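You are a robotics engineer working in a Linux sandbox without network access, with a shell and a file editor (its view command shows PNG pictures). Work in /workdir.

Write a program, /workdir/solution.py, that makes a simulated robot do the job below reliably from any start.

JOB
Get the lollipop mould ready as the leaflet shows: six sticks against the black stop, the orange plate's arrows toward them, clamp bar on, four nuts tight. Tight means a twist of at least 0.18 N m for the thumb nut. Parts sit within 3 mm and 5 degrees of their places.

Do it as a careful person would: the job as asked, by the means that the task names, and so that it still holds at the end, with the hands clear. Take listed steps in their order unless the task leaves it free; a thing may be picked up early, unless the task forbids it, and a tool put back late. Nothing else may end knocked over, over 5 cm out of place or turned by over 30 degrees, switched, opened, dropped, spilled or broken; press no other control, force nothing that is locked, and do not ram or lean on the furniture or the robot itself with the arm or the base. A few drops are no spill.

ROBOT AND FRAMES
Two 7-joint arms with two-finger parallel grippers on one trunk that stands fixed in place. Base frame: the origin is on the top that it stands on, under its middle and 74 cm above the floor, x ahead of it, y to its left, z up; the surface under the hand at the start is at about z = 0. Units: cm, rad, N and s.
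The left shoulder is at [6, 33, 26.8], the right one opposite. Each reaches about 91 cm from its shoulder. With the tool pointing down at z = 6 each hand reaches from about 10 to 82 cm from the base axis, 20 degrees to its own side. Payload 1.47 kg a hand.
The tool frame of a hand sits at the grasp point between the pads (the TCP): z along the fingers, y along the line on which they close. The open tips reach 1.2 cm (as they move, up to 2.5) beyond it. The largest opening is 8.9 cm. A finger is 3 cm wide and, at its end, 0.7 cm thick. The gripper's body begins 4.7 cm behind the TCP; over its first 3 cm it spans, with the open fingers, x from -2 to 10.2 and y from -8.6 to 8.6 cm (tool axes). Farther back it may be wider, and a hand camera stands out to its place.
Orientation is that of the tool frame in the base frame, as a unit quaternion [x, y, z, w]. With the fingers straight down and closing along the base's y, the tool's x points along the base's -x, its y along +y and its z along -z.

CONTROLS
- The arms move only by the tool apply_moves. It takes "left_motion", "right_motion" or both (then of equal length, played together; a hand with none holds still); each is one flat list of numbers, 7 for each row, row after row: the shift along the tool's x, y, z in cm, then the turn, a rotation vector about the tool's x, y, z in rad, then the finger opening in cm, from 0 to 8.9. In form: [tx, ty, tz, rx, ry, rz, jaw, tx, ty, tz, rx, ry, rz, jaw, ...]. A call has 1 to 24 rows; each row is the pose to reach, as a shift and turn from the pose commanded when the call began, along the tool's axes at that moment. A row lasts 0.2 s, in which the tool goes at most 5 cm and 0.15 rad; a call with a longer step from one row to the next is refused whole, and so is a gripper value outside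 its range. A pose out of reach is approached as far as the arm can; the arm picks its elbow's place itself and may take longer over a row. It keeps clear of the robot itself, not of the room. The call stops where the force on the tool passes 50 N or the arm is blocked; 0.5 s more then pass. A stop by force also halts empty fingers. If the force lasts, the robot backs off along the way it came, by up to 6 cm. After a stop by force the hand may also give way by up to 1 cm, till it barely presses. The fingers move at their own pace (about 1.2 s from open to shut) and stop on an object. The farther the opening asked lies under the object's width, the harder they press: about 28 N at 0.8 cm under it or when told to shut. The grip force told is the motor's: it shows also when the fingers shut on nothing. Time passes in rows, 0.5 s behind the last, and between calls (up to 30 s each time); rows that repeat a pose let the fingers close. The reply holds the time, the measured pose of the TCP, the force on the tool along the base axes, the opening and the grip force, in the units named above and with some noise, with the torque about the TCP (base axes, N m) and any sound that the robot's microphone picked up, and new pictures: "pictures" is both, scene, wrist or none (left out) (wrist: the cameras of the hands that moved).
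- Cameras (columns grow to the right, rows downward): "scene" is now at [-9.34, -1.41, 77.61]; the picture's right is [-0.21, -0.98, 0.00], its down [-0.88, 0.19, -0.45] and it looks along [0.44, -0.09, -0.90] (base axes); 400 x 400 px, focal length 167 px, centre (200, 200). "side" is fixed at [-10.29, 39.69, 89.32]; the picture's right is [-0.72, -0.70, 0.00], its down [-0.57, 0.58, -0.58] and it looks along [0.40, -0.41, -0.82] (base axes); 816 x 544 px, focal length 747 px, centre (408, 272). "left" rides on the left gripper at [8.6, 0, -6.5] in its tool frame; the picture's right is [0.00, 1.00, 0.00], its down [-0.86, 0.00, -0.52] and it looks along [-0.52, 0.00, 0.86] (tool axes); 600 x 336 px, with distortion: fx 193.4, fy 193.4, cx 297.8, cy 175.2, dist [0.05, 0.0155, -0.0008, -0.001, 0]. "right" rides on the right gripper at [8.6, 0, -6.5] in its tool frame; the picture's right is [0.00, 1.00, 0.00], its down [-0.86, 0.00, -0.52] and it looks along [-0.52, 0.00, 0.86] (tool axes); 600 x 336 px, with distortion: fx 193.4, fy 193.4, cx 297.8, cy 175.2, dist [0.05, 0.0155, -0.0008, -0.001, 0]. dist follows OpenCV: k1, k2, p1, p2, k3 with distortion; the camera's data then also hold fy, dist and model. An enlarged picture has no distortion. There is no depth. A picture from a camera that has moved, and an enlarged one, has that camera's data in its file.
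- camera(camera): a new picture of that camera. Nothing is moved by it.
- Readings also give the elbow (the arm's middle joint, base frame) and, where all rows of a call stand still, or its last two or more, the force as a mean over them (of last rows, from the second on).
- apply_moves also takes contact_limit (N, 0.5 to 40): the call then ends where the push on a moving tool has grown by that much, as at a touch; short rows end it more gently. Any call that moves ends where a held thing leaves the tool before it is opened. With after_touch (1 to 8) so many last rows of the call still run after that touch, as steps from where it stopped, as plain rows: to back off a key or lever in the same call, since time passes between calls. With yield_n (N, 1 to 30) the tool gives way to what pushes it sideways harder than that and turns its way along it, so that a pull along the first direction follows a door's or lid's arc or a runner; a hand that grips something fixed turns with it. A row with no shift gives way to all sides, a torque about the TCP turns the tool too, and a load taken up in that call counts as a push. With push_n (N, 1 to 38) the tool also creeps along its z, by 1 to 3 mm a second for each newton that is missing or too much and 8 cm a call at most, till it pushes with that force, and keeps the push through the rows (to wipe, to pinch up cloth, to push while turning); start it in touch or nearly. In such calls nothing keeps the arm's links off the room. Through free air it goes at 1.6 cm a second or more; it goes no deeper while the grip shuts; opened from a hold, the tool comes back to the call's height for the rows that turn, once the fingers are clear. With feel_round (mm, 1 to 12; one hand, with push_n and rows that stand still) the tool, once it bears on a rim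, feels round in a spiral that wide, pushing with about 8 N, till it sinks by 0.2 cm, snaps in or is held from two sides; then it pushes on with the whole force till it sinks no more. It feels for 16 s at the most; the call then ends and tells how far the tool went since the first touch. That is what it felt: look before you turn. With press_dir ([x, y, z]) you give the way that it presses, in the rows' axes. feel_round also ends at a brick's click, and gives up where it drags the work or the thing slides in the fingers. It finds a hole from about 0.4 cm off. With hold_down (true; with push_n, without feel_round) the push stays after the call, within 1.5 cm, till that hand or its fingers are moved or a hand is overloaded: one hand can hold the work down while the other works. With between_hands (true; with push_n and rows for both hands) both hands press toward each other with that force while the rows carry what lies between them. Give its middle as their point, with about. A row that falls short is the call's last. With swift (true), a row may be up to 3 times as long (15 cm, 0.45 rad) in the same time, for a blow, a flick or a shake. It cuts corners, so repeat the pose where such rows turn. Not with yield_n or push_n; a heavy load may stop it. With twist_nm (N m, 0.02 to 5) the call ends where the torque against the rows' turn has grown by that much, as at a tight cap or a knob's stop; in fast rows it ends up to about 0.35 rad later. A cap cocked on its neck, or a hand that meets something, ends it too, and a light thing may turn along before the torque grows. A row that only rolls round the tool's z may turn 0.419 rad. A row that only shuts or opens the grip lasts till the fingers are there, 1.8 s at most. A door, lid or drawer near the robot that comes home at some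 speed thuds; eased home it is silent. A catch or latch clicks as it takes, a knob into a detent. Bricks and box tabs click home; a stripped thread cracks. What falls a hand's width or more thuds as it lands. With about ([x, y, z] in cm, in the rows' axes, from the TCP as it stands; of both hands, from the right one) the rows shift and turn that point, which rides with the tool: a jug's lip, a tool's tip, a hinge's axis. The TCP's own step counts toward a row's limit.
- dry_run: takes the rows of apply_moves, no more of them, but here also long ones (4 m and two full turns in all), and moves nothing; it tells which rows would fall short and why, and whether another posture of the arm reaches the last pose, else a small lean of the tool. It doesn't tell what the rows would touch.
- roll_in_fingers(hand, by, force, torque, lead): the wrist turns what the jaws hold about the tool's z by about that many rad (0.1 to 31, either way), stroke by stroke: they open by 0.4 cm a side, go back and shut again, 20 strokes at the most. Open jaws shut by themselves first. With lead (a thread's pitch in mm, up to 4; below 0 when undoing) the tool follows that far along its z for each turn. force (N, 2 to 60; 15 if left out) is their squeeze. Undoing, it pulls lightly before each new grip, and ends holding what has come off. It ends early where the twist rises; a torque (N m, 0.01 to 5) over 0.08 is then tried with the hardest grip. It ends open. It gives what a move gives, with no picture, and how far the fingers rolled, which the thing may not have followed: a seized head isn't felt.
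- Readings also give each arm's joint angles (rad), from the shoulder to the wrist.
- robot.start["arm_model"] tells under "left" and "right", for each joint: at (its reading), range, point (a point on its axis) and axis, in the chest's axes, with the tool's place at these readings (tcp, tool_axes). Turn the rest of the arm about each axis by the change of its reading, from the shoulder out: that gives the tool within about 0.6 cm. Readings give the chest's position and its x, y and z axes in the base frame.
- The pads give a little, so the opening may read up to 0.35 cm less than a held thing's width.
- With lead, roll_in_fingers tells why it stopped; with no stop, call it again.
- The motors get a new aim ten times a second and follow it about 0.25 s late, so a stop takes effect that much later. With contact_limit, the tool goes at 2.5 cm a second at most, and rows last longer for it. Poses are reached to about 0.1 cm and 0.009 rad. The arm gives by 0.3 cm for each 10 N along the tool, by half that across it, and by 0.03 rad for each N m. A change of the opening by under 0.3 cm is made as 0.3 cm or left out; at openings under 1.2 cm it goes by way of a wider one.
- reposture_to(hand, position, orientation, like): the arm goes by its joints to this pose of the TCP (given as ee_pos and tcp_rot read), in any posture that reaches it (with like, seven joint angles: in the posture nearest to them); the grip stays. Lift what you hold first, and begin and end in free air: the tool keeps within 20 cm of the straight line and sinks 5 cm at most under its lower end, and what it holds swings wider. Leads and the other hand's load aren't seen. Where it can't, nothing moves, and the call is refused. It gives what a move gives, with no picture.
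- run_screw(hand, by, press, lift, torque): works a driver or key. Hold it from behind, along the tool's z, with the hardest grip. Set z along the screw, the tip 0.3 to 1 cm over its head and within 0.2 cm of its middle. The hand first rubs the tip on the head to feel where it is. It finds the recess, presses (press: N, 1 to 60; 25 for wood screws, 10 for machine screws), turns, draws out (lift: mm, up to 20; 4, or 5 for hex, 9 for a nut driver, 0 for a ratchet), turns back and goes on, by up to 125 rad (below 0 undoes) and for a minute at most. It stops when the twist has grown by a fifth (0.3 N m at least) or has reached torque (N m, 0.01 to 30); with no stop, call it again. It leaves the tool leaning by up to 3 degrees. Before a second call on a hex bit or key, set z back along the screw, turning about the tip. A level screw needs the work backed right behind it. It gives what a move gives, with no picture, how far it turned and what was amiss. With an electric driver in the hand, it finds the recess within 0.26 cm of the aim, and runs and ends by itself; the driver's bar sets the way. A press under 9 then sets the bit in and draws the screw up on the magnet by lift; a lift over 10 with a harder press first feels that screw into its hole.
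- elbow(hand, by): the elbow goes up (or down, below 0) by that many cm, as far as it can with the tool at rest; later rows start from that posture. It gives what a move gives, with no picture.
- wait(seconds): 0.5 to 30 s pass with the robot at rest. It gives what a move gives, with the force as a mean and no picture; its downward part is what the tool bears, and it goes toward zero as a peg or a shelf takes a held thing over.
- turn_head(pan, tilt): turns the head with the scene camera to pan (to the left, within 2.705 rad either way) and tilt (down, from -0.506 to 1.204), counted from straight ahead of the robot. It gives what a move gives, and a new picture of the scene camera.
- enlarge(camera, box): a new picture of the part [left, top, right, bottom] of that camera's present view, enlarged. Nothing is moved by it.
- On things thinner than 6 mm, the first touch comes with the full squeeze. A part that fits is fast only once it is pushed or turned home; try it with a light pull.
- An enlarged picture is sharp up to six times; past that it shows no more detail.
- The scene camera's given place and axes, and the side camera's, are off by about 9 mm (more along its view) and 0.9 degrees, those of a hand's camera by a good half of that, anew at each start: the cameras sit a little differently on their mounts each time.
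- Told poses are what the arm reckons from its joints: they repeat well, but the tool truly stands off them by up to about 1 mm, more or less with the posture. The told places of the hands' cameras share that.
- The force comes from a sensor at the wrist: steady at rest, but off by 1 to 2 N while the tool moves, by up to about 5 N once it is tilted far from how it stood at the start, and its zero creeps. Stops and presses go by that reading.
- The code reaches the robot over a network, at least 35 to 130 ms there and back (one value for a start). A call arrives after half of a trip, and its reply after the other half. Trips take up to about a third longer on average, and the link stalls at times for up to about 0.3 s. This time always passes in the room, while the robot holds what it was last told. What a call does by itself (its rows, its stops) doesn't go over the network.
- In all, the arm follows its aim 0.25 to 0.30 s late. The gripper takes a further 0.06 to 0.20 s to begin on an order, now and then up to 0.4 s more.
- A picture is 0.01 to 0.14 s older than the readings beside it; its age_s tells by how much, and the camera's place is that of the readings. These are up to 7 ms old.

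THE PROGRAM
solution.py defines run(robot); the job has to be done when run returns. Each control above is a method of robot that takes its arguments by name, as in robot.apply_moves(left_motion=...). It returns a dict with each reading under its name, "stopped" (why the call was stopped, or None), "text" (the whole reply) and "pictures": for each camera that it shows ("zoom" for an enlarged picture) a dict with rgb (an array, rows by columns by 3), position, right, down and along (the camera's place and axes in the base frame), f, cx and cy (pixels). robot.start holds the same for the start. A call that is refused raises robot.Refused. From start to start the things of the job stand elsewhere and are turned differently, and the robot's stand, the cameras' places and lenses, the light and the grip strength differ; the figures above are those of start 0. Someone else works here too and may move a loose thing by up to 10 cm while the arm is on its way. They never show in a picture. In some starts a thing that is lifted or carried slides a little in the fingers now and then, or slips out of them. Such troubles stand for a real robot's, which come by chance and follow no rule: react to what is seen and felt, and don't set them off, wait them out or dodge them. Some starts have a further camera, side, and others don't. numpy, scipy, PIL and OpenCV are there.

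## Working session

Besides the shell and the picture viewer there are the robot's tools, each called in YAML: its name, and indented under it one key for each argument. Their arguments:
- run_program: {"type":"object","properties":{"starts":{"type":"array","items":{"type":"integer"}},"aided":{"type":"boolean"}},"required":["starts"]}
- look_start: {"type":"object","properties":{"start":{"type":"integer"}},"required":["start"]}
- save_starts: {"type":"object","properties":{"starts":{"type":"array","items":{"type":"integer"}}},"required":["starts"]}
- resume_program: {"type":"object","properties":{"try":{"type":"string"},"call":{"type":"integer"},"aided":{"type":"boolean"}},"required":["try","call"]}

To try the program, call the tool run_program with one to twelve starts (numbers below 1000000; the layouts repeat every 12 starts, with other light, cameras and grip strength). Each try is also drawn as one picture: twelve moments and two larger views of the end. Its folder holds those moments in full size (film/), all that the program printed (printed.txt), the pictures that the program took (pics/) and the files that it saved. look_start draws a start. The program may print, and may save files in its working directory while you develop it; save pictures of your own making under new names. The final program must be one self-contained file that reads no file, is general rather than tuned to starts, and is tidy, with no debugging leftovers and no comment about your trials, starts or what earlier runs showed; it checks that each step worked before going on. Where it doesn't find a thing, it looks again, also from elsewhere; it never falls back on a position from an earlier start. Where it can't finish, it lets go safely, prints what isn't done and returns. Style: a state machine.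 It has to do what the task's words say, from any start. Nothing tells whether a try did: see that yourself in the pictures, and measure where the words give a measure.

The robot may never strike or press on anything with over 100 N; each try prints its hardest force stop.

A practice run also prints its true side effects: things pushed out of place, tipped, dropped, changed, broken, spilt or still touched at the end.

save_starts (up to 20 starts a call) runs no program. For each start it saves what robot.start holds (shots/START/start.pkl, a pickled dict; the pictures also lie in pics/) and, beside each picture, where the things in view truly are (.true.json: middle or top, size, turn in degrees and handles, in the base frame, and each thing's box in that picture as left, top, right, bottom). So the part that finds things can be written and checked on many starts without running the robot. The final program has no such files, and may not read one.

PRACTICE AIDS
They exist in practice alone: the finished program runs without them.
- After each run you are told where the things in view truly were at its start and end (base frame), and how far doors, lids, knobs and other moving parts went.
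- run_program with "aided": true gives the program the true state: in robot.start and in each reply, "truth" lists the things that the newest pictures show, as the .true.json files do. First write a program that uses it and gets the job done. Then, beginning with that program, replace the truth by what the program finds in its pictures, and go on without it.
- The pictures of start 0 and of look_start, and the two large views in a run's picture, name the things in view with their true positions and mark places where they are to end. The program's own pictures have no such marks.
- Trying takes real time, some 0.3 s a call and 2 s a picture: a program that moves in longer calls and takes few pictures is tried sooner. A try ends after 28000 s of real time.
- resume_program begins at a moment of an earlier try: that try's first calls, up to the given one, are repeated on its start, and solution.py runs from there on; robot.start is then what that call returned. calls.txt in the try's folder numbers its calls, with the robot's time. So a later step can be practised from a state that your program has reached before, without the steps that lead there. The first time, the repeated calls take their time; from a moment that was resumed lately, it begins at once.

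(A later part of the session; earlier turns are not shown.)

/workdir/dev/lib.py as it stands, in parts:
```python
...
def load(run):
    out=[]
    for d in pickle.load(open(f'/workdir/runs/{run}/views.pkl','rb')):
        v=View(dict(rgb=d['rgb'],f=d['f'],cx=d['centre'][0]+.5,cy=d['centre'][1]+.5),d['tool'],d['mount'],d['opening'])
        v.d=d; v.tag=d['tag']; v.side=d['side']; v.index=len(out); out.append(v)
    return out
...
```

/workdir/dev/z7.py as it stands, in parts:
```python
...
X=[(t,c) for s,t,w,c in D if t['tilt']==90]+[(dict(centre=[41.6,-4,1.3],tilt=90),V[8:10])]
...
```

View /tmp/m.png

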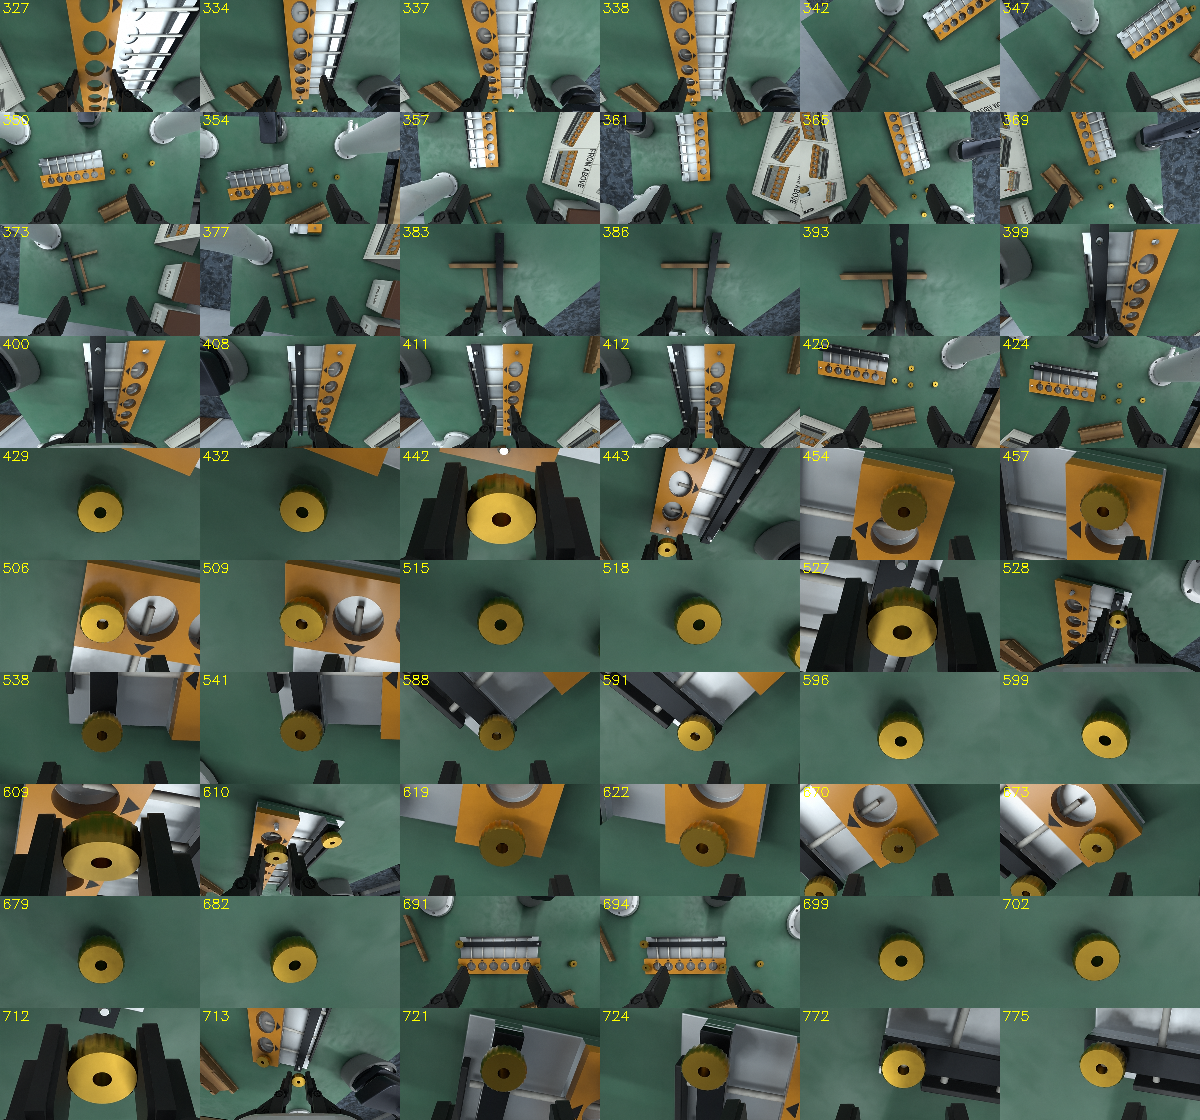

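```bash
cd /workdir && python3 - <<'E'
import cv2,numpy as np,json
# orthographic strip along the stop at stick-top height
a=np.radians(7.3); c=np.array([23.125,-8.4]); X=np.array([np.cos(a),np.sin(a)]); Y=np.array([-np.sin(a),np.cos(a)])
rows=[]
for n in '228 233 236 240 244 327 334 337 338 400 408 411 412 443 691 694 724 772'.split():
    j=json.load(open(f'runs/046_start213/pics/{n}_zoom.json')); im=cv2.imread(f'runs/046_start213/pics/{n}_zoom.png')
    x,y=np.meshgrid(np.arange(-6.9,-4.6,1/40),np.arange(-13,13,1/40),indexing='ij')
    P=np.dstack([c[0]+x*X[0]+y*Y[0],c[1]+x*X[1]+y*Y[1],2.2+0*x])-j['position']
    z=P@j['along']; u=j['f']*(P@j['right'])/z+j['cx']; v=j['f']*(P@j['down'])/z+j['cy']
    o=cv2.remap(im,u.astype('f4'),v.astype('f4'),cv2.INTER_CUBIC); cv2.putText(o,n,(2,14),0,0.5,(0,255,255),1); rows.append(o[:75])
cv2.imwrite('/tmp/m.png',np.vstack(rows))
E
```

```text
(no output)
```

View /tmp/m.png

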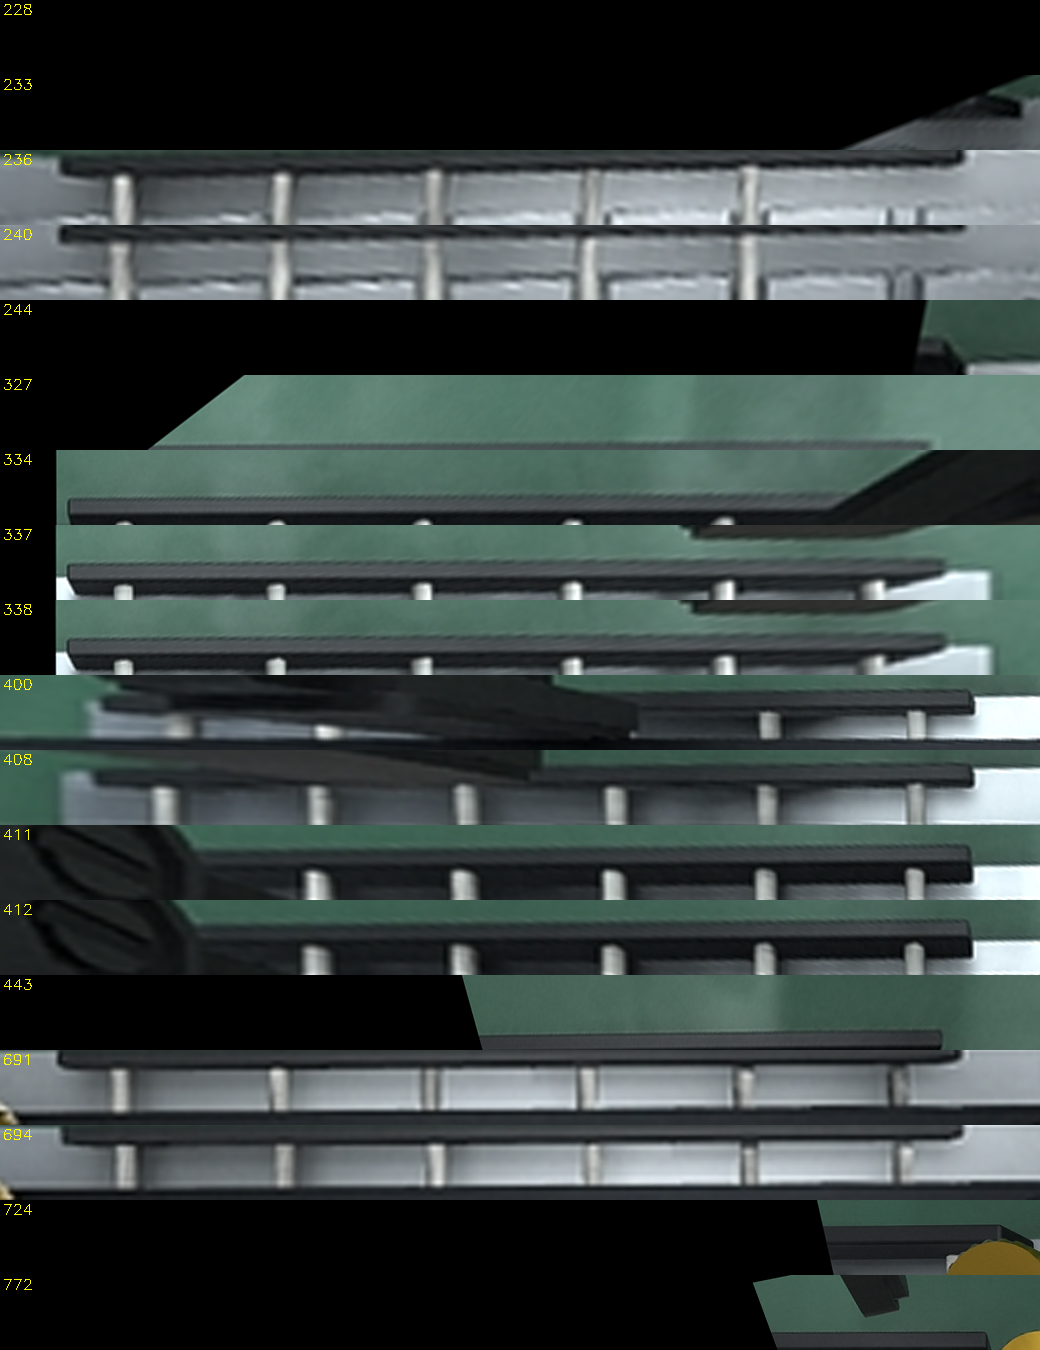

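```bash
cd /workdir && python3 - <<'E'
import cv2,numpy as np
ims=[]
for n in '411 713 721 724 772 775 588 591'.split():
    im=cv2.imread(f'runs/046_start213/pics/{n}_zoom.png'); im=(255*(im/255.)**0.6).astype('u1'); cv2.putText(im,n,(2,20),0,0.7,(0,255,255),2); ims.append(im)
cv2.imwrite('/tmp/m.png',np.vstack([np.hstack(ims[i:i+2]) for i in range(0,8,2)]))
E
```

```text
(no output)
```

View /tmp/m.png

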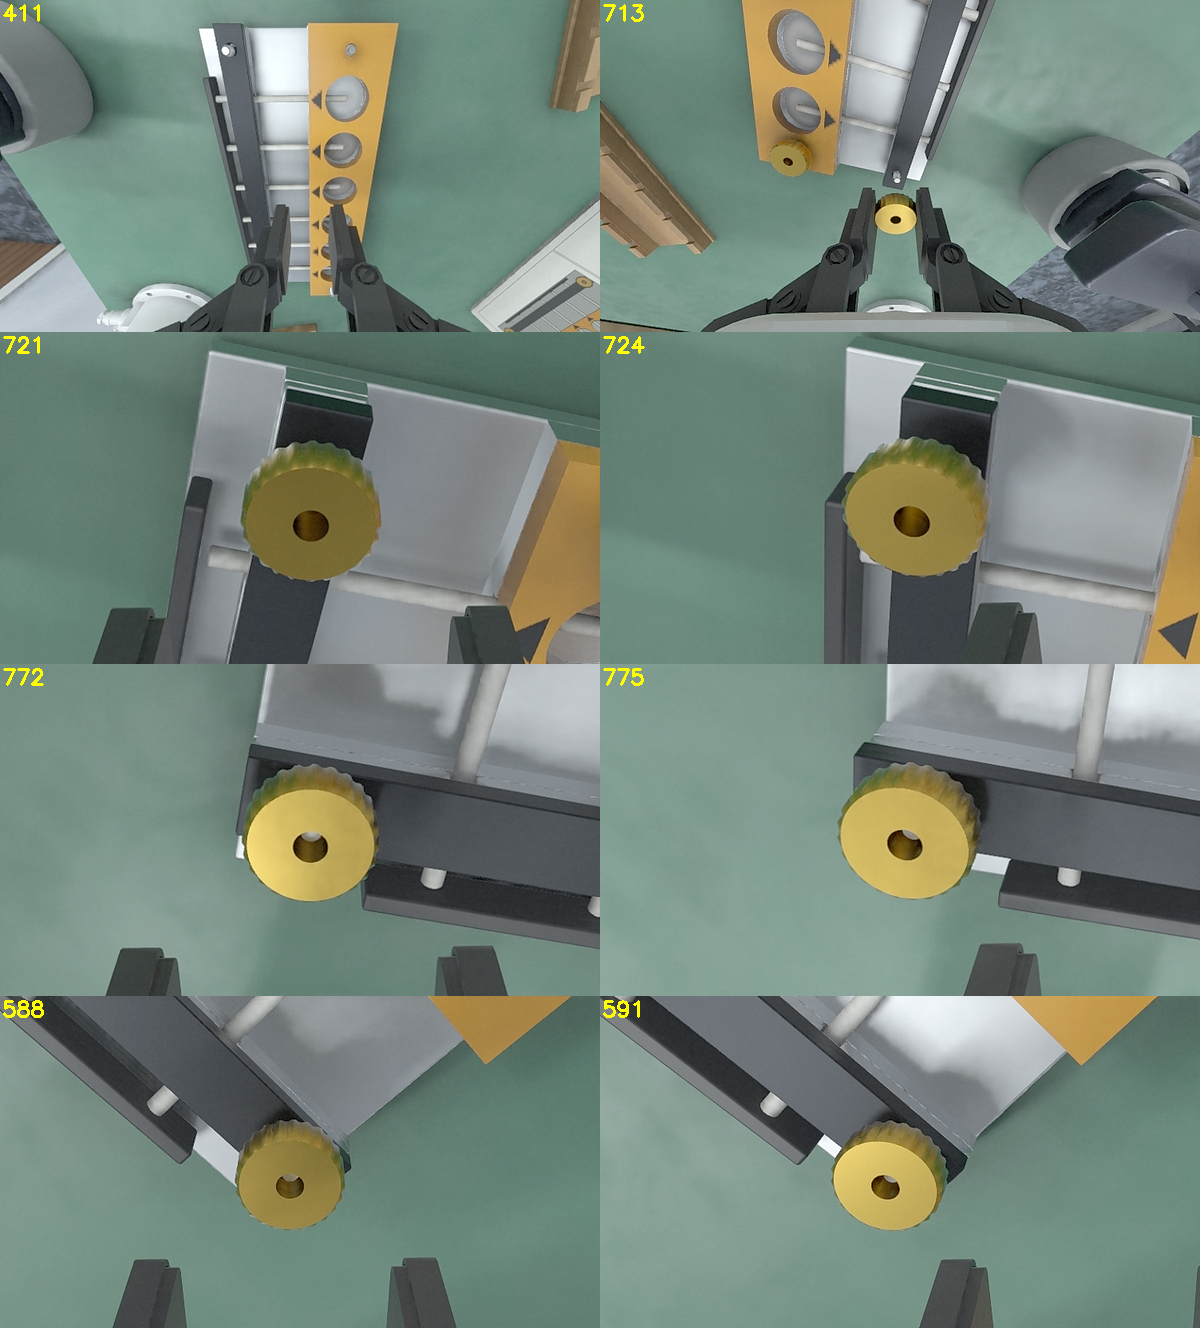

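```bash
cd /workdir && cmp solution.py solution_v046.py && echo same && wc -l solution.py && grep -n "STUDS" solution.py && ls runs | tail -30 && ls runs/046_start213/pics | head -20
```

```text
same
1871 solution.py
583:STUDS = [(3.9, 13.1), (-3.9, -13.1), (3.9, -13.1), (-3.9, 13.1)]
648:        boxes += [((x - 0.2, y - 0.2, 0), (x + 0.2, y + 0.2, STUD_TOP - 0.05)) for x, y in STUDS]
660:        edges += [circle((x, y, STUD_TOP), 0.19, 8) for x, y in STUDS]
1240:                      for n, (x, y) in enumerate(STUDS, 1)]
1725:        studs = apply(mould, np.c_[STUDS, np.zeros(4)])[:, :2]
039_start154
040_start154
041_start154
042_start154
043_start154
044_start154
045_start100
045_start108
045_start123
045_start124
045_start130
045_start135
045_start154
045_start166
045_start190
045_start202
045_start96
045_start99
046_start204
046_start205
046_start206
046_start207
046_start208
046_start209
046_start210
046_start211
046_start212
046_start213
046_start214
046_start215
000_left.json
000_left.png
000_right.json
000_right.png
000_scene.json
000_scene.png
000_side.json
000_side.png
010_zoom.json
010_zoom.png
014_zoom.json
014_zoom.png
018_zoom.json
018_zoom.png
023_zoom.json
023_zoom.png
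027_zoom.json
027_zoom.png
032_zoom.json
032_zoom.png
```

View /workdir/start0/pics/000_side.png

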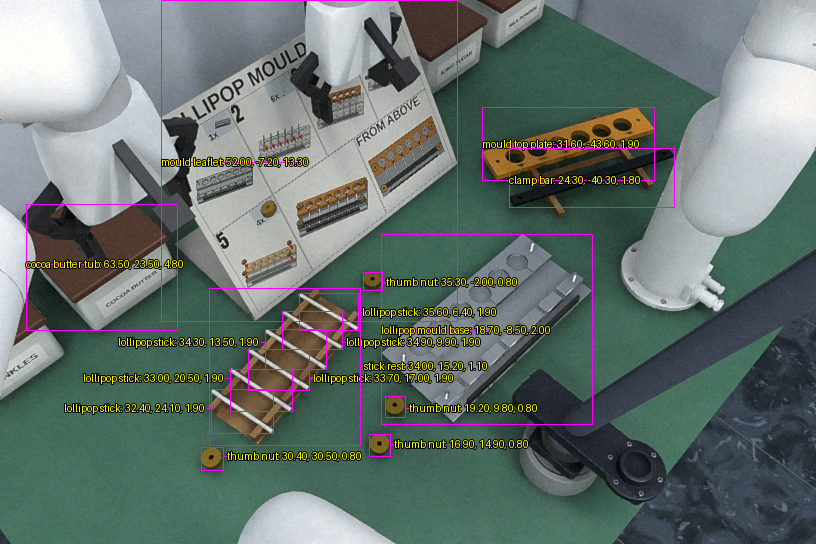

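```bash
cd /workdir && sed -n 1195,1871p solution.py
```

```text
        if not any(self.stroke(0.5, 0.05, TIGHT) for _ in range(8)):
            raise Trouble("it does not get tight")
        enough = self.turned + 1.4
        while self.turned < enough:
            self.stroke(0.8, 0.05)
        self.arm.fingers(NUT.size[0] + 1.0)


# ----------------------------------------------------------------------------------------- job

# Places (x, y toward the hand's own side, yaw) from which a hand looks over the table.
STATIONS = [(30, 14, 0.3), (30, 42, 0.5), (24, -4, 0), (32, 24, 1.5), (30, -4, -1.4), (32, 50, 1.4)]
# Views of the mould (y on it, yaw, lean, distance) that tell where a camera sits on its hand.
CALIBRATION_VIEWS = [(0, 0, 0.3, 24), (-7, 0.9, 0, 20), (7, 1.8, 0, 20), (0, 2.8, 0.25, 20)]
# Circles on which a part that rests on its studs is moved round till its holes find them.
WIGGLES = (0.08, 0.15, 0.22, 0.3, 0.4, 0.15)
# How far a stud has to stand from an arm's base and from the mast for a hand to turn its nut.
BASE_ROOM, MAST_ROOM = 14.0, 10.5
BASE_GIRTH = 9.5        # How far from the axis of an arm's base a part can be lifted freely.
# A finger's outer side: how far out from its pad, and how far back from its tip.
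FINGER_PROFILE = [(0, 0), (0.35, 0), (0.7, 0), (1.1, 1.0), (2.0, 2.6), (3.0, 2.6)]
TRIES = 10              # For each step.


class Step:
    """One part to put on: where it belongs on the mould, and where it is let go."""

    def __init__(self, name, part, place, yaw=0.0):
        self.name, self.part, self.seat = name, part, flat(place, yaw)
        self.failures = 0
        self.rolls = 0


class Job:
    """A state machine: each state is a method that returns the next state."""

    def __init__(self, robot):
        self.robot = robot
        self.left, self.right = Arm(robot, "left"), Arm(robot, "right")
        self.left.other, self.right.other = self.right, self.left
        self.arm = self.left
        self.todo = [Step(f"stick {n}", STICK, (STOP_FACE + 5, y, 2.0), np.pi / 2)
                     for n, y in enumerate(SLOTS, 1)]
        self.todo += [Step(PLATE.name, PLATE, (3.9, 0, 2.0)), Step(BAR.name, BAR, (-3.9, 0, 2.3))]
        self.todo += [Step(f"nut {n}", NUT, (x, y, NUT_START))
                      for n, (x, y) in enumerate(STUDS, 1)]
        self.done = []
        self.mould = None       # Its pose.
        self.home = None        # Where it stood before it was slid to make room.
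        self.slides = 0
        self.assembly = MOULD   # Its shape, with all that has been put on.
        self.views = []         # Pictures of the table since the last search began.
        self.known = []         # Poses of loose parts of the kind that is needed now.
        self.loose = None       # The one of them that is being fetched.
        self.astray = []        # The pose of a part that has missed its place.
        self.missed = []        # Poses of the tool at which it did not get a part.
        self.grip = None        # The tool's pose in that part's frame.
        self.width = 0.0        # The part's, between the pads.
        self.holding = False
        self.askew = False      # Whether the part has turned or slid in the fingers.
        self.on_stud = False    # Whether it is a nut that has been left on its stud.

    def run(self):
        state = self.prepare
        while state:
            try:
                state = state()
            except (Trouble, self.robot.Refused) as trouble:
                if state in (self.give_up, self.finish):
                    break
                print(f"{self.step.name}: {trouble}")
                self.step.failures += 1
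                state = self.recover if self.step.failures < TRIES else self.give_up
        print("Not done: " + ", ".join(step.name for step in self.todo) if self.todo
              else "The mould is ready.")

    @property
    def step(self):
        return self.todo[0]

    @property
    def part(self):
        return self.step.part

    @property
    def seat(self):
        """Where the part is to go, in the base frame."""
        seat = level(self.mould @ self.step.seat)
        return raised(seat, self.step.seat[2, 3] - seat[2, 3])

    # States

    def prepare(self):
        """Clears the view with both arms and finds the mould."""
        arms = [self.left, self.right]
        for arm in arms[::-1] if self.right.tool[1, 3] < -25 else arms:
            arm.park()
        self.find_mould()
        self.take_turn(self.arm)
        return self.make_room

    def make_room(self):
        """Drags the mould a little if a stud stands too near to the robot for a hand.

        The hand takes the leading end, if it can, and holds that just clear of the table.
        """
        if self.slides >= 3 or self.room_round(self.mould) > 0.3:
            return self.find
        if self.home is None or gap(self.home, self.mould) > 5:
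            self.home = self.mould
        self.slides += 1
        goal = self.roomier_place()
        if self.room_round(goal) < self.room_round(self.mould) + 0.3:
            return self.find
        ways = list(product((self.arm, self.arm.other), MOULD.grips()))
        ahead = (inverse(self.mould) @ goal)[1, 3]
        scores = [min(0.5, *arm.rate([self.mould @ grip, goal @ grip])[1])
                  * (3 if ahead * grip[1, 3] > 4 else 1) for arm, grip in ways]
        arm, grip = ways[np.argmax(scores)]
        self.take_turn(arm)
        arm.fingers(BLOCK_WIDTH + 1.2)
        arm.travel(raised(self.mould @ grip, 8), [self.mould @ grip, goal @ grip])
        self.track_mould()
        arm.move(raised(self.mould @ grip, 8), raised(self.mould @ grip, 4))
        if arm.feel(self.mould @ grip, 5, step=0.3):
            raise Trouble("the fingers met something on the way down to the mould")
        arm.fingers(BLOCK_WIDTH - 0.9)
        arm.follow([raised(arm.aim, 0.5)])
        arm.feel(raised(goal @ grip, 0.5), 30, step=0.2)
        arm.follow([raised(arm.aim, -0.5)])
        self.mould = level(arm.tool @ inverse(grip))
        arm.fingers(BLOCK_WIDTH + 1.2)
        arm.rise(CRUISE_HEIGHT)
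        self.track_mould()
        return self.make_room

    def find(self):
        """Finds a loose part for this step and settles the hand and the grip for it."""
        hands = [self.right, self.left] if isinstance(self.part, Strip) else [self.left, self.right]
        wanted = sum(step.part is self.part for step in self.todo) if self.part is NUT else 1
        for arm in hands[::-1] if self.step.failures % 4 == 3 else hands:
            if not self.known:
                self.take_turn(arm)
                self.known = self.survey(self.part, wanted + 9 * (self.step.failures >= 3))
        if not self.known:
            raise Trouble("no such part is in sight")
        self.width = self.part.size[0]
        arm, self.grip, index, turn = self.choose_grip(hands)
        self.loose = spun(self.known.pop(index), turn)
        self.take_turn(arm)
        return self.approach

    def approach(self):
        """Goes above the part and looks at it closely."""
        arm, part = self.arm, self.part
        pick = self.loose @ self.grip
        arm.fingers(self.width + part.room + 2 * (part is BAR))
        self.go_above(pick)
        views = arm.look_twice(part.corners(self.loose, 1.5))
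        self.views += views
        if part is NUT:
            fit = WHOLE_NUT.locate(apply(self.loose, (0, 0, 1)), views)
            if fit.support > 0.55 and not self.is_on_already(fit.place) and (
                    tilt_of(fit.place) > 0.3 or self.cramp(pick[None]) > 0.4):
                self.loose, self.missed = fit.place, self.missed[:-1]
                return self.roll_over
        fit = best_fit(part, self.loose, part.spread(1.0, 0.4), part.spread(1.3, 1.5, 0.2), views,
                       floor=-part.bottom)
        if fit.support < part.least_support or self.is_on_already(fit.place) or (
                part is PLATE and angle_between(PLATE.by_arrows(fit.place, views), fit.place) > 1):
            raise Trouble("it is not where it was seen")
        self.missed.pop()
        above_table = fit.place[2, 3] + part.bottom
        self.loose = raised(fit.place, -above_table * (above_table < 0.25))
        return self.pick

    def roll_over(self):
        """Takes a toppled or hemmed-in nut to open ground, and rolls it toward upright there."""
        self.step.rolls += 1
        if self.step.rolls > TRIES:
            raise Trouble("it does not stay upright")
        self.loose, self.grip, self.width, goal = self.choose_roll()
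        self.go_above(self.loose @ self.grip)
        self.missed.pop()
        self.askew = True
        self.pick()
        self.loose = goal
        self.put_back()
        self.astray = [flat(goal[:3, 3] - (0, 0, 1), 0)]
        return self.recover

    def pick(self):
        """Takes the part, where the fingers have room, and lifts it."""
        arm, part = self.arm, self.part
        grips = np.array([shifted(self.grip, (0, y, 0)) for y in part.shifts])
        self.grip = grips[np.argmin(self.hindrance(self.loose @ grips) + 0.1 * np.abs(part.shifts))]
        pick = self.loose @ self.grip
        pick = raised(pick, self.overlap(pick))
        self.missed.append(pick)
        clear = max(CARRY_HEIGHT - pick[2, 3], part.top - part.tip_height + 1.5)
        arm.move(raised(pick, clear + 1.5), raised(pick, clear), jaw=self.width + part.room)
        if arm.feel(pick, 5, step=0.3):
            if arm.tool[2, 3] > pick[2, 3] + 0.45:
                raise Trouble("the fingers met something on the way down")
            arm.move(raised(arm.aim, 0.1))
        arm.fingers(max(0, self.width - 0.9))
        if not self.has_hold():
            raise Trouble("the fingers did not get hold of it")
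        x, _, z = apply(inverse(self.loose @ self.grip), arm.tool[:3, 3])
        self.grip = self.grip @ pose((x, 0, z))
        aside = self.way_out()
        self.loose = shifted(self.loose, aside)
        if arm.feel(raised(shifted(arm.aim, aside), 1.5), 7, step=0.5):
            self.check_hold()
            self.on_stud = part is NUT and gap(self.loose, self.seat) < 2
            raise Trouble("it does not come up with the fingers")
        self.holding, self.missed = True, self.missed[:-1]
        width, length = part.size
        arm.load = [(*apply(inverse(self.grip), (0, y, 0)), width / 2 + 2)
                    for y in np.linspace(-1, 1, 5) * (length - width) / 2]
        arm.rise(CARRY_HEIGHT)
        self.check_hold()
        if isinstance(part, Strip):
            self.measure_grip()
        return self.carry

    def carry(self):
        """Brings the part over its place, and measures that place."""
        arm, part = self.arm, self.part
        arm.rise(CARRY_HEIGHT)
        q, scores = arm.rate([spun(self.seat, turn) @ self.grip for turn in part.turns])
        turn = part.turns[np.argmax(np.minimum(scores, 0.6) - 0.04 * np.abs(q[:, 6] - arm.q[6]))]
        self.step.seat = spun(self.step.seat, turn)
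        put = self.seat @ self.grip
        above = raised(put, max(CARRY_HEIGHT - put[2, 3], 3))
        if part is PLATE:       # It would hide the mould from there.
            above = arm.first_good([shifted(above, out * self.mould[:3, 0]) for out in (7, 4, 0)])
        arm.travel(above, [put])
        self.measure_grip()
        before = self.mould
        self.track_mould()
        if gap(before, self.mould) > 2:
            return self.carry
        return self.lay if part is STICK else self.lower

    def lay(self):
        """Lays a stick in its grooves and slides it against the stop.

        Fingers that hold it off its middle may come down on the comb; it then sinks in by itself.
        """
        arm, away = self.arm, self.mould[:3, 0]
        offset = away @ (self.seat @ self.grip - self.seat)[:3, 3]
        spare = np.clip(0.25 - offset / 2, 0.15, 0.45) + 0.3 * (self.step.failures % 2)
        put = shifted(self.seat, spare * away) @ self.grip
        on_comb = self.overlap(put) > 0.75
        if on_comb:
            put = shifted(put, (0.15 - spare) * away)
        arm.move(raised(put, arm.aim[2, 3] - put[2, 3]), raised(put, 1.3))
        arm.feel(raised(put, -0.3), 3, step=0.2)
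        height = arm.tool[2, 3] - put[2, 3]
        self.check_hold()
        if height > (1.1 if on_comb else 0.65):
            raise Trouble(f"it came to rest {10 * height:.0f} mm too high")
        if not on_comb:
            arm.move(raised(arm.aim, 0.08))
            at_stop = shifted(arm.aim, -spare * away)
            for _ in range(3):
                arm.feel(shifted(at_stop, -0.55 * away), 2, step=0.06)
                if away @ (arm.tool - at_stop)[:3, 3] < 0.07:
                    break
            if height > 0.3:
                arm.feel(raised(arm.aim, -height), 3)
        self.let_go()
        arm.rise(CRUISE_HEIGHT)
        return self.inspect

    def lower(self):
        """Lowers a part with holes onto its studs."""
        arm, part = self.arm, self.part
        put = self.seat @ self.grip
        arm.move(raised(put, arm.aim[2, 3] - put[2, 3]),
                 raised(put, STUD_TOP + 0.6 - self.seat[2, 3]))
        arm.feel(raised(put, -0.3), 3, step=0.12 if part is NUT else 0.2)
        allowed = 0.15 if part is NUT else 0.6
        for radius in WIGGLES:
            if arm.tool[2, 3] - put[2, 3] > allowed and self.has_hold():
                arm.wiggle(radius, 4)
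        height = arm.tool[2, 3] - put[2, 3]
        self.check_hold()
        if height > (allowed if part is NUT else 0.9):
            raise Trouble(f"it came to rest {10 * height:.0f} mm too high")
        self.let_go()
        self.on_stud = part is NUT
        arm.rise(CRUISE_HEIGHT)
        return self.screw if part is NUT else self.inspect

    def screw(self):
        """Turns the nut down its stud and tightens it."""
        self.step.seat[2, 3] = NUT_START
        arm, first, sweep, posture = self.choose_sweep()
        self.take_turn(arm)
        start = flat(self.seat[:3, 3], first) @ NUT_GRIP
        arm.fingers(NUT.size[0] + NUT.room)
        arm.travel(raised(start, CRUISE_HEIGHT - start[2, 3]), [start], posture)
        self.on_stud = False
        driver = Driver(arm, self.check_place()[:3, 3], first, sweep)
        self.on_stud = True
        driver.take_hold()
        driver.run_down()
        driver.tighten()
        arm.rise(CRUISE_HEIGHT)
        self.step.seat[2, 3] = NUT_SEAT
        return self.inspect

    def inspect(self):
        """Looks at the part that has just been put on."""
        self.check_place()
        return self.next_step

    def next_step(self):
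        """Counts the part as a piece of the mould from now on."""
        step = self.todo.pop(0)
        self.done.append(step)
        self.on_stud = False
        self.assembly = self.assembly.joined(step.part, step.seat)
        if not self.todo:
            return self.finish
        if self.part is not step.part:
            self.known, self.missed = [], []
        if isinstance(step.part, Strip):
< truncated lines 331-406 >
..., 1)]
        return (np.array(points) @ np.swapaxes(tools, -1, -2))[..., :3]

    def overlap(self, tools, spare=0.0):
        """How far the fingers would reach into the table or the mould at these poses."""
        points = self.finger_points(tools)
        ground = self.assembly.height_at(apply(inverse(self.mould), points), spare)
        return np.maximum(0, ground + 0.08 - points[..., 2]).max(-1)

    def lies_over_mould(self, tools):
        """At which of these poses the hand leans so far that its body could touch the mould."""
        body = tools[:, None, :3, 3] - np.array([[3], [10], [17]]) * tools[:, None, :3, 2]
        return (tools[:, 2, 2] > -0.7) & MOULD.covers(self.mould, body, 6).any(1)

    def cramp(self, tools):
        """A toll for picks at which the mould, or whatever is near a nut, leaves little room."""
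        toll = 0.25 * sum(np.minimum(self.overlap(tools, spare), 1) for spare in (0.1, 0.45))
        if self.part is NUT:
            points = self.finger_points(tools)[:, 18:]      # Without those that touch the nut.
            met = taken_up(self.views, np.maximum(points, (-np.inf, -np.inf, 1.2)))
            toll += 0.3 * self.overlap(tools) + 0.5 * ramp(
                np.sum(met & (points[..., 2] < 2.4), 1), 0, 10)
        return toll

    def hindrance(self, tools):
        """A toll for cramped picks, and for such as have failed."""
        toll = self.cramp(tools)
        for missed in self.missed:
            toll += 0.3 * ((np.linalg.norm((tools - missed)[:, :2, 3], axis=1) < 1)
                           & (tools[:, :3, 0] @ missed[:3, 0] > 0.9))
        return toll

    def way_out(self):
        """The level shift that takes the part clear of an arm's base, if it lies close to one."""
        outs = np.vstack([(self.part.corners(self.loose) - arm.chain.shoulder) * (1, 1, 0)
                          for arm in (self.left, self.right)])
        distances = np.linalg.norm(outs, axis=1)
        return unit(outs[np.argmin(distances)]) * np.clip(BASE_GIRTH - distances.min(), 0, 2.5)

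    def choose_grip(self, hands):
        """The arm, grip, known part and turn of it with which both pick and put are easiest.

        A part that lies on the mould goes first, and one that was missed before goes last.
        """
        part, options = self.part, []
        ways = list(product(range(len(self.known)), part.turns))
        places = np.array([spun(self.known[index], turn) for index, turn in ways])
        order = -2.0 * MOULD.covers(self.mould, places[:, :3, 3], 0.5)
        for missed in self.missed:
            order += 0.3 * (np.linalg.norm((places - missed)[:, :2, 3], axis=1) < 1.5)
        for arm, grip in product(hands, part.grips()):
            lean = abs(lean_of(grip))
            strain = lean * (0.3 + 0.04 * abs(grip[1, 3])) + 2 * max(0, lean - 0.5)
            costs = order + strain + 0.25 * (arm is not hands[0])
            if options and max(option[0] for option in options) > 0.33 - costs.min():
                continue
            put = arm.rate([spun(self.seat, turn) @ grip for turn in part.turns])[1].max()
            q, picks = arm.rate(places @ grip)
            scores = np.minimum(picks, min(put, 0.4)) + 0.02 * picks - 0.015 * np.abs(q[:, 6])
            scores -= costs + self.hindrance(places @ grip)
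            options += [(score, arm, grip, *way) for score, pick, way in zip(scores, picks, ways)
                        if min(pick, put) > 0.05]
        if not options:
            raise Trouble("no hand can take it to its place")
        return max(options, key=lambda option: option[0])[1:]

    def choose_roll(self):
        """Level axes at the nut, a grip in them, its width, and where to take those axes."""
        ground, tilt, axis = self.open_ground(), tilt_of(self.loose), self.loose[:3, 2]
        axes = flat(self.loose[:3, 3], np.arctan2(axis[0], -axis[1]))
        goals = [tipped(raised(ground, height), rest - tilt) for rest, height in WHOLE_NUT.rests]
        turns = NUT.turns[::2] if np.sin(tilt) < 0.25 else [0]
        options = [self.best_roll([spun(axes, turn) for turn in turns], NUT.size[0], goals, 0)]
        if abs(np.cos(tilt)) < 0.25:    # On its rim it can also be taken by its faces.
            options.append(self.best_roll([axes @ flat((0, 0.25, 0), np.pi / 2)], NUT.top,
                                          [spun(raised(ground, axes[2, 3]), np.pi / 2)], 1))
        score, *choice = max(options, key=lambda option: option[0])
        if score < -5:
            raise Trouble(f"the {self.arm.side} hand cannot get it to open ground")
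        return choice

    def best_roll(self, frames, width, goals, quarters):
        """Rates the grips in these frames; each goal leaves one more quarter turn to be made."""
        def merits(tools):
            margins = self.arm.rate(tools)[1]
            possible = (margins > 0.05) & (tools[:, 2, 2] < -np.cos(WHOLE_NUT.stroke[0] + 0.05))
            possible &= ~self.lies_over_mould(tools)
            return np.where(possible, np.minimum(margins, 0.4), -9) - self.hindrance(tools)

        self.width = width
        ways = list(product((0, 0.3, 0.7, *WHOLE_NUT.stroke), (0, 0.6, -0.6, 1.15, -1.15), (1, -1)))
        grips = np.array([WHOLE_NUT.grip(*way) for way in ways])
        picks = np.array([merits(frame @ grips) for frame in frames])
        puts = np.array([merits(goal @ grips) - 0.4 * left
                         for left, goal in enumerate(goals, quarters)])
        scores = picks.max(0) + puts.max(0) - np.abs(ways) @ (0.1, 0.05, 0)
        way = np.argmax(scores)
        return (scores[way], frames[picks[:, way].argmax()], grips[way], width,
                goals[puts[:, way].argmax()])

    def open_ground(self):
        """A pose on bare table, near the nut, at which the hand has room to roll it over."""
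        places = np.array(list(product(range(12, 41, 3), range(-48, 49, 3), [1.2])))
        round_about = np.vstack([circle((0, 0, 0), radius, 16)[:, :3] for radius in (1, 3, 5)])
        distances = np.linalg.norm(places - self.loose[:3, 3], axis=1)
        costs = 0.004 * distances + taken_up(self.views, places[:, None] + round_about).sum(1) / 6
        best = np.repeat(np.argsort(costs)[:60], 8)
        spots = np.array([flat(place, turn * np.pi / 4) for turn, place in enumerate(places[best])])
        ends = [spots @ WHOLE_NUT.grip(lean, 1.15) for lean in WHOLE_NUT.stroke]
        scores = np.min([self.arm.rate(tools)[1] - self.overlap(tools, 3)
                         - self.lies_over_mould(tools) for tools in ends], 0)
        return raised(spots[np.argmax(np.minimum(scores, 0.6) - costs[best])], -1.2)

    def choose_sweep(self):
        """The arm, and its stretch of yaws, with which this nut is turned down soonest."""
        self.arm.other.mould = self.mould
        for margin in (0.2, 0, -0.4):       # The robot's own guard has the last word.
            options = [(arm, *sweep) for arm in (self.arm, self.arm.other)
                       for sweep in Driver.sweeps(arm, self.seat[:3, 3], margin)]
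            if options:
                return min(options, key=lambda way: 2.6 / way[2] + (way[0] is not self.arm))
        raise Trouble("no hand has room to turn it")

    def room_round(self, mould):
        """How much more room the studs leave than the hands need."""
        studs = apply(mould, np.c_[STUDS, np.zeros(4)])[:, :2]
        return min(np.linalg.norm(studs - place[:2], axis=1).min() - room for place, room in (
            (self.left.chain.shoulder, BASE_ROOM), (self.right.chain.shoulder, BASE_ROOM),
            (np.zeros(2), MAST_ROOM)))

    def roomier_place(self):
        """The nearest place on bare table, within 4 cm of its home, with room round the studs."""
        middle, things = self.mould[:3, 3], np.zeros((0, 3))
        self.hover()
        for jaw in (2, WIDE_OPEN):      # The fingers hide different things.
            self.arm.fingers(jaw)
            view = self.arm.look(MOULD.corners(self.mould, 8))
            rgb, _, points = view.plan(middle[:2] - 24, middle[:2] + 24, 0, 4)
            taken = (colours(rgb)["any"] > 0.5) & view.shows(points, [MOULD.hull(self.mould, 1)])
            things = np.r_[things, points[cv2.erode(taken.astype(np.uint8), np.ones((3, 3))) > 0]]
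        moves = [(x, y, turn) for x in np.arange(-4, 4.1, 0.5) for y in np.arange(-4, 4.1, 0.5)
                 for turn in np.arange(-0.24, 0.25, 0.06) if np.hypot(x, y) <= 4]
        places = [spun(shifted(self.home, (x, y, 0)), turn) for x, y, turn in moves]
        merits = [min(self.room_round(place), 1.5) - 0.1 * np.linalg.norm([x, y, 10 * turn])
                  - 0.6 * MOULD.covers(place, things, 3).any()
                  for place, (x, y, turn) in zip(places, moves)]
        return next((places[index] for index in np.argsort(merits)[::-1]
                     if not MOULD.covers(places[index], things, 1.1).any()), self.mould)

    # Eyes

    def hover(self):
        """Takes the camera high over the mould."""
        arm, middle, yaw = self.arm, self.mould[:3, 3], yaw_of(self.mould)
        arm.travel(arm.first_good([arm.camera_at(middle, 30, yaw + turn, 0.4)
                                   for turn in (0, 0.5, -0.5, 1, -1)]))

    def overviews(self, first):
        """Pairs of wide pictures: of the mould if something has gone wrong, then of the table."""
        arm = self.arm
        if self.step.failures and self.mould is not None:
            self.hover()
            yield arm.look_twice()
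        for x, y, yaw in STATIONS[first:] + STATIONS[:first]:
            views = []
            for back in (0, 6):
                arm.travel(arm.first_good([downward((x - back + out, arm.sign * (y - back), 27),
                                                    arm.sign * (yaw + turn), 0.4)
                                           for out in (0, 5) for turn in (0, 0.5, -0.5)]))
                views.append(arm.look())
            yield views

    def survey(self, part, wanted):
        """Looks over the table, from one place after another, till enough loose parts are found."""
        found, self.views = [], []
        if not self.holding:
            self.arm.fingers(WIDE_OPEN)
        for views in self.overviews(1 if isinstance(part, Strip) else 0):
            self.views += views
            for fit in sightings(views, part):
                if (part is MOULD or not self.is_on_already(fit.place)) and all(
                        np.hypot(*(fit.place - other)[:2, 3]) > 1.5 for other in found):
                    found.append(PLATE.by_arrows(fit.place, views) if part is PLATE else fit.place)
            if len(found) >= wanted:
                break
        return found

    def is_on_already(self, place):
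        """Whether this is where an earlier step has put a part of the kind that is needed now."""
        return any(np.hypot(*(place - self.mould @ step.seat)[:2, 3]) < 1.5
                   for step in self.done if step.part is self.part)

    def find_mould(self):
        mould, self.arm.mould = self.survey(MOULD, 1), None
        if not mould:
            raise Trouble("the mould is not in sight")
        self.mould = self.arm.mould = flat((*mould[0][:2, 3], 0), yaw_of(mould[0]))

    def calibrate(self):
        """Finds where the camera really sits on the hand, from several views of the mould."""
        arm, fits = self.arm, []
        arm.fingers(WIDE_OPEN)
        for y, yaw, lean, distance in CALIBRATION_VIEWS:
            arm.travel(arm.first_good([
                arm.camera_at(apply(self.mould, (0, arm.sign * y + aside, 2)), distance + more,
                              yaw_of(self.mould) + arm.sign * (yaw + turn), lean)
                for more in (0, 4) for aside in (0, -5, 5) for turn in (0, 0.3, -0.3)]))
            view = arm.look(MOULD.corners(self.mould, 1.5))
            fit = Fit(self.assembly, self.mould, (1.6, 1.6, 1.3, 0.015, 0.015, 0.05), [view])
            if fit.support > 0.6:
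                fits.append(fit)
                arm.mount, self.mould, error = true_mount(fits, arm.told_mount)
        if len(fits) < 3 or error > 0.002:
            arm.mount = arm.told_mount
            self.find_mould()
            raise Trouble("the views of the mould do not agree")
        arm.calibrated = True

    def track_mould(self):
        """Measures the mould anew from where the hand is; looks for it if it is not there."""
        arm = self.arm
        hidden = [self.part.hull(arm.tool @ inverse(self.grip))] if self.holding else []
        fit = best_fit(self.assembly, level(self.mould), (0.3, 0.3, 0.15, 0.002, 0.002, 0.015),
                       (1.8, 1.8, 0.2, 0.002, 0.002, 0.1),
                       [arm.look(MOULD.corners(self.mould, 1))], hidden)
        if fit.support < 0.5:
            self.find_mould()
            raise Trouble("the mould was not where it had been")
        self.mould = arm.mould = fit.place

    def measure_grip(self):
        """Measures how the part lies in the fingers."""
        arm, part = self.arm, self.part
        arm.settle()
        guess = arm.tool @ inverse(self.grip)
        views = [arm.look([point for point in part.corners(guess, 1.5 if part is STICK else 0.5)
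                           if apply(inverse(arm.tool), point)[0] > -7])]
        fit = best_fit(part, guess, *part.in_hand, views)
        self.check_hold()
        slip = np.abs(part.corners(fit.place) - part.corners(guess)).max()
        if (fit.support < 0.55 or slip > 0.8) and self.step.failures < TRIES / 2:
            self.askew = True
            raise Trouble("it has moved in the fingers")
        if fit.support > 0.5:
            self.grip = inverse(fit.place) @ arm.tool

    def check_place(self):
        """Makes sure that the part sits where it belongs, and returns its pose."""
        part, seat = self.part, self.seat
        views = self.arm.look_twice(part.corners(seat, 1.5))
        fit = best_fit(part, seat, part.spread(0.4, 0.3), part.spread(1.2, 1.5, 0.15), views,
                       self.assembly.solid(self.mould), floor=min(seat[2, 3], NUT_SEAT))
        if fit.support < part.least_support:
            raise Trouble("it is not to be seen in its place")
        if not self.is_seated(fit.place):
            self.track_mould()      # It may have moved along with the part.
        if not self.is_seated(fit.place):
            self.astray = [fit.place]
            raise Trouble("it does not sit right")
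        return fit.place

    def is_seated(self, place):
        """A part that is down on its studs is in place even if it has dragged the mould a bit."""
        part = self.part
        ends = [(0, side * part.size[1] / 2, part.top) for side in (-1, 1)]
        miss = apply(place, ends) - apply(self.seat, ends)
        aside, above = (0.2, 0.4) if part is STICK else (0.7, 0.3)
        return np.abs(miss[:, :2]).max() < aside and miss[:, 2].max() < above


def run(robot):
    Job(robot).run()
```

```bash
cd /workdir && ls dev | head -100; ls runs/046_start213; ls *.png 2>/dev/null | head; ls -t /workdir/tmp* 2>/dev/null | head
```

```text
b0.png
b1.png
b2.png
c2.py
e1.py
e10.py
e11.py
e12.py
e2.py
e3.py
e4.py
e5.py
e6.py
e9.py
ed.py
efit.py
endstate.py
fit0.py
fit1.pkl
fit1.py
fit2.pkl
fit2.py
grid.py
hooks.py
kin0.py
kin1.py
kin2.py
kin3.py
lib.py
m1.png
m2.png
m3.png
main.py
map1.py
map2.py
mk.sh
mock.py
mont.py
mounts.pkl
o1.txt
o2.txt
ortho.py
p1.py
scenes.png
showlog.py
st.py
stress.py
summ.py
t_collect.py
t_dev.py
t_drop.py
t_map.py
t_none.py
t_pos.py
t_room.py
t_x.py
tb.sh
tr.sh
truths.py
v1.py
v2.py
v3.py
v4.py
v5.py
v6.py
w1.py
w2.py
w3.py
w4.py
w5.py
w6.py
w7.py
w8.py
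x1.py
x2.py
x3.py
x4.py
x5.py
x6.py
x7.py
x8.py
xlib.py
y1.py
y2.py
y3.py
y4.py
y5.py
y6.py
y7.py
y8.py
y9.py
z1.py
z2.py
z3.py
z4.py
z5.py
z6.py
z7.py
calls.txt
film
film.png
pics
printed.txt
solution.py
```

```bash
cd /workdir && ls runs/046_start213/pics | grep -E "^3[56]" ; cat dev/endstate.py | head -60; ls runs/001* runs/002* 2>/dev/null | head -40
```

```text
350_zoom.json
350_zoom.png
354_zoom.json
354_zoom.png
357_zoom.json
357_zoom.png
361_zoom.json
361_zoom.png
365_zoom.json
365_zoom.png
369_zoom.json
369_zoom.png
import sys,pickle,numpy as np
for r in sys.argv[1:]:
    V=pickle.load(open(r+'/views.pkl','rb'))
    last={}
    out=[]
    for v in V[::-1]:
        T=v['truth']
        if not T: continue
        m=[t for t in T if 'mould base' in t['name']]
        st=[t for t in T if 'lollipop stick' in t['name']]
        if m and len(st)==6:
            m=m[0]; a=np.radians(m['yaw']+90); R=np.array([[np.cos(a),np.sin(a)],[-np.sin(a),np.cos(a)]])
            P=sorted([(*(R@(np.array(t['centre'])-m['centre'])[:2]),t['centre'][2]) for t in st],key=lambda p:p[1])
            print(r[-8:],v['tag'],'X',np.round([p[0] for p in P],2),'Y',np.round([p[1] for p in P],2),'z',[p[2] for p in P]); break
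runs/002_start0:
calls.txt
film
film.png
pics
printed.txt
solution.py
```

View /workdir/runs/046_start213/pics/357_zoom.png

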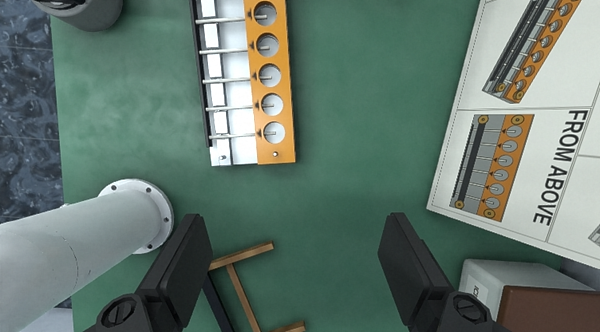

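```bash
cd /workdir && ls runs/002_start0/pics | head -40; ls runs | head -12
```

```text
000_left.json
000_left.png
000_right.json
000_right.png
000_scene.json
000_scene.png
000_side.json
000_side.png
003_zoom.json
003_zoom.png
004_zoom.json
004_zoom.png
005_zoom.json
005_zoom.png
006_zoom.json
006_zoom.png
007_right.json
007_right.png
009_zoom.json
009_zoom.png
011_right.json
011_right.png
012_zoom.json
012_zoom.png
013_zoom.json
013_zoom.png
014_zoom.json
014_zoom.png
015_right.json
015_right.png
017_zoom.json
017_zoom.png
018_left.json
018_left.png
019_zoom.json
019_zoom.png
002_start0
003_start0
004_start0
005_start0
006_start1
006_start10
006_start2
006_start3
006_start6
006_start9
007_start6
008_start6
```

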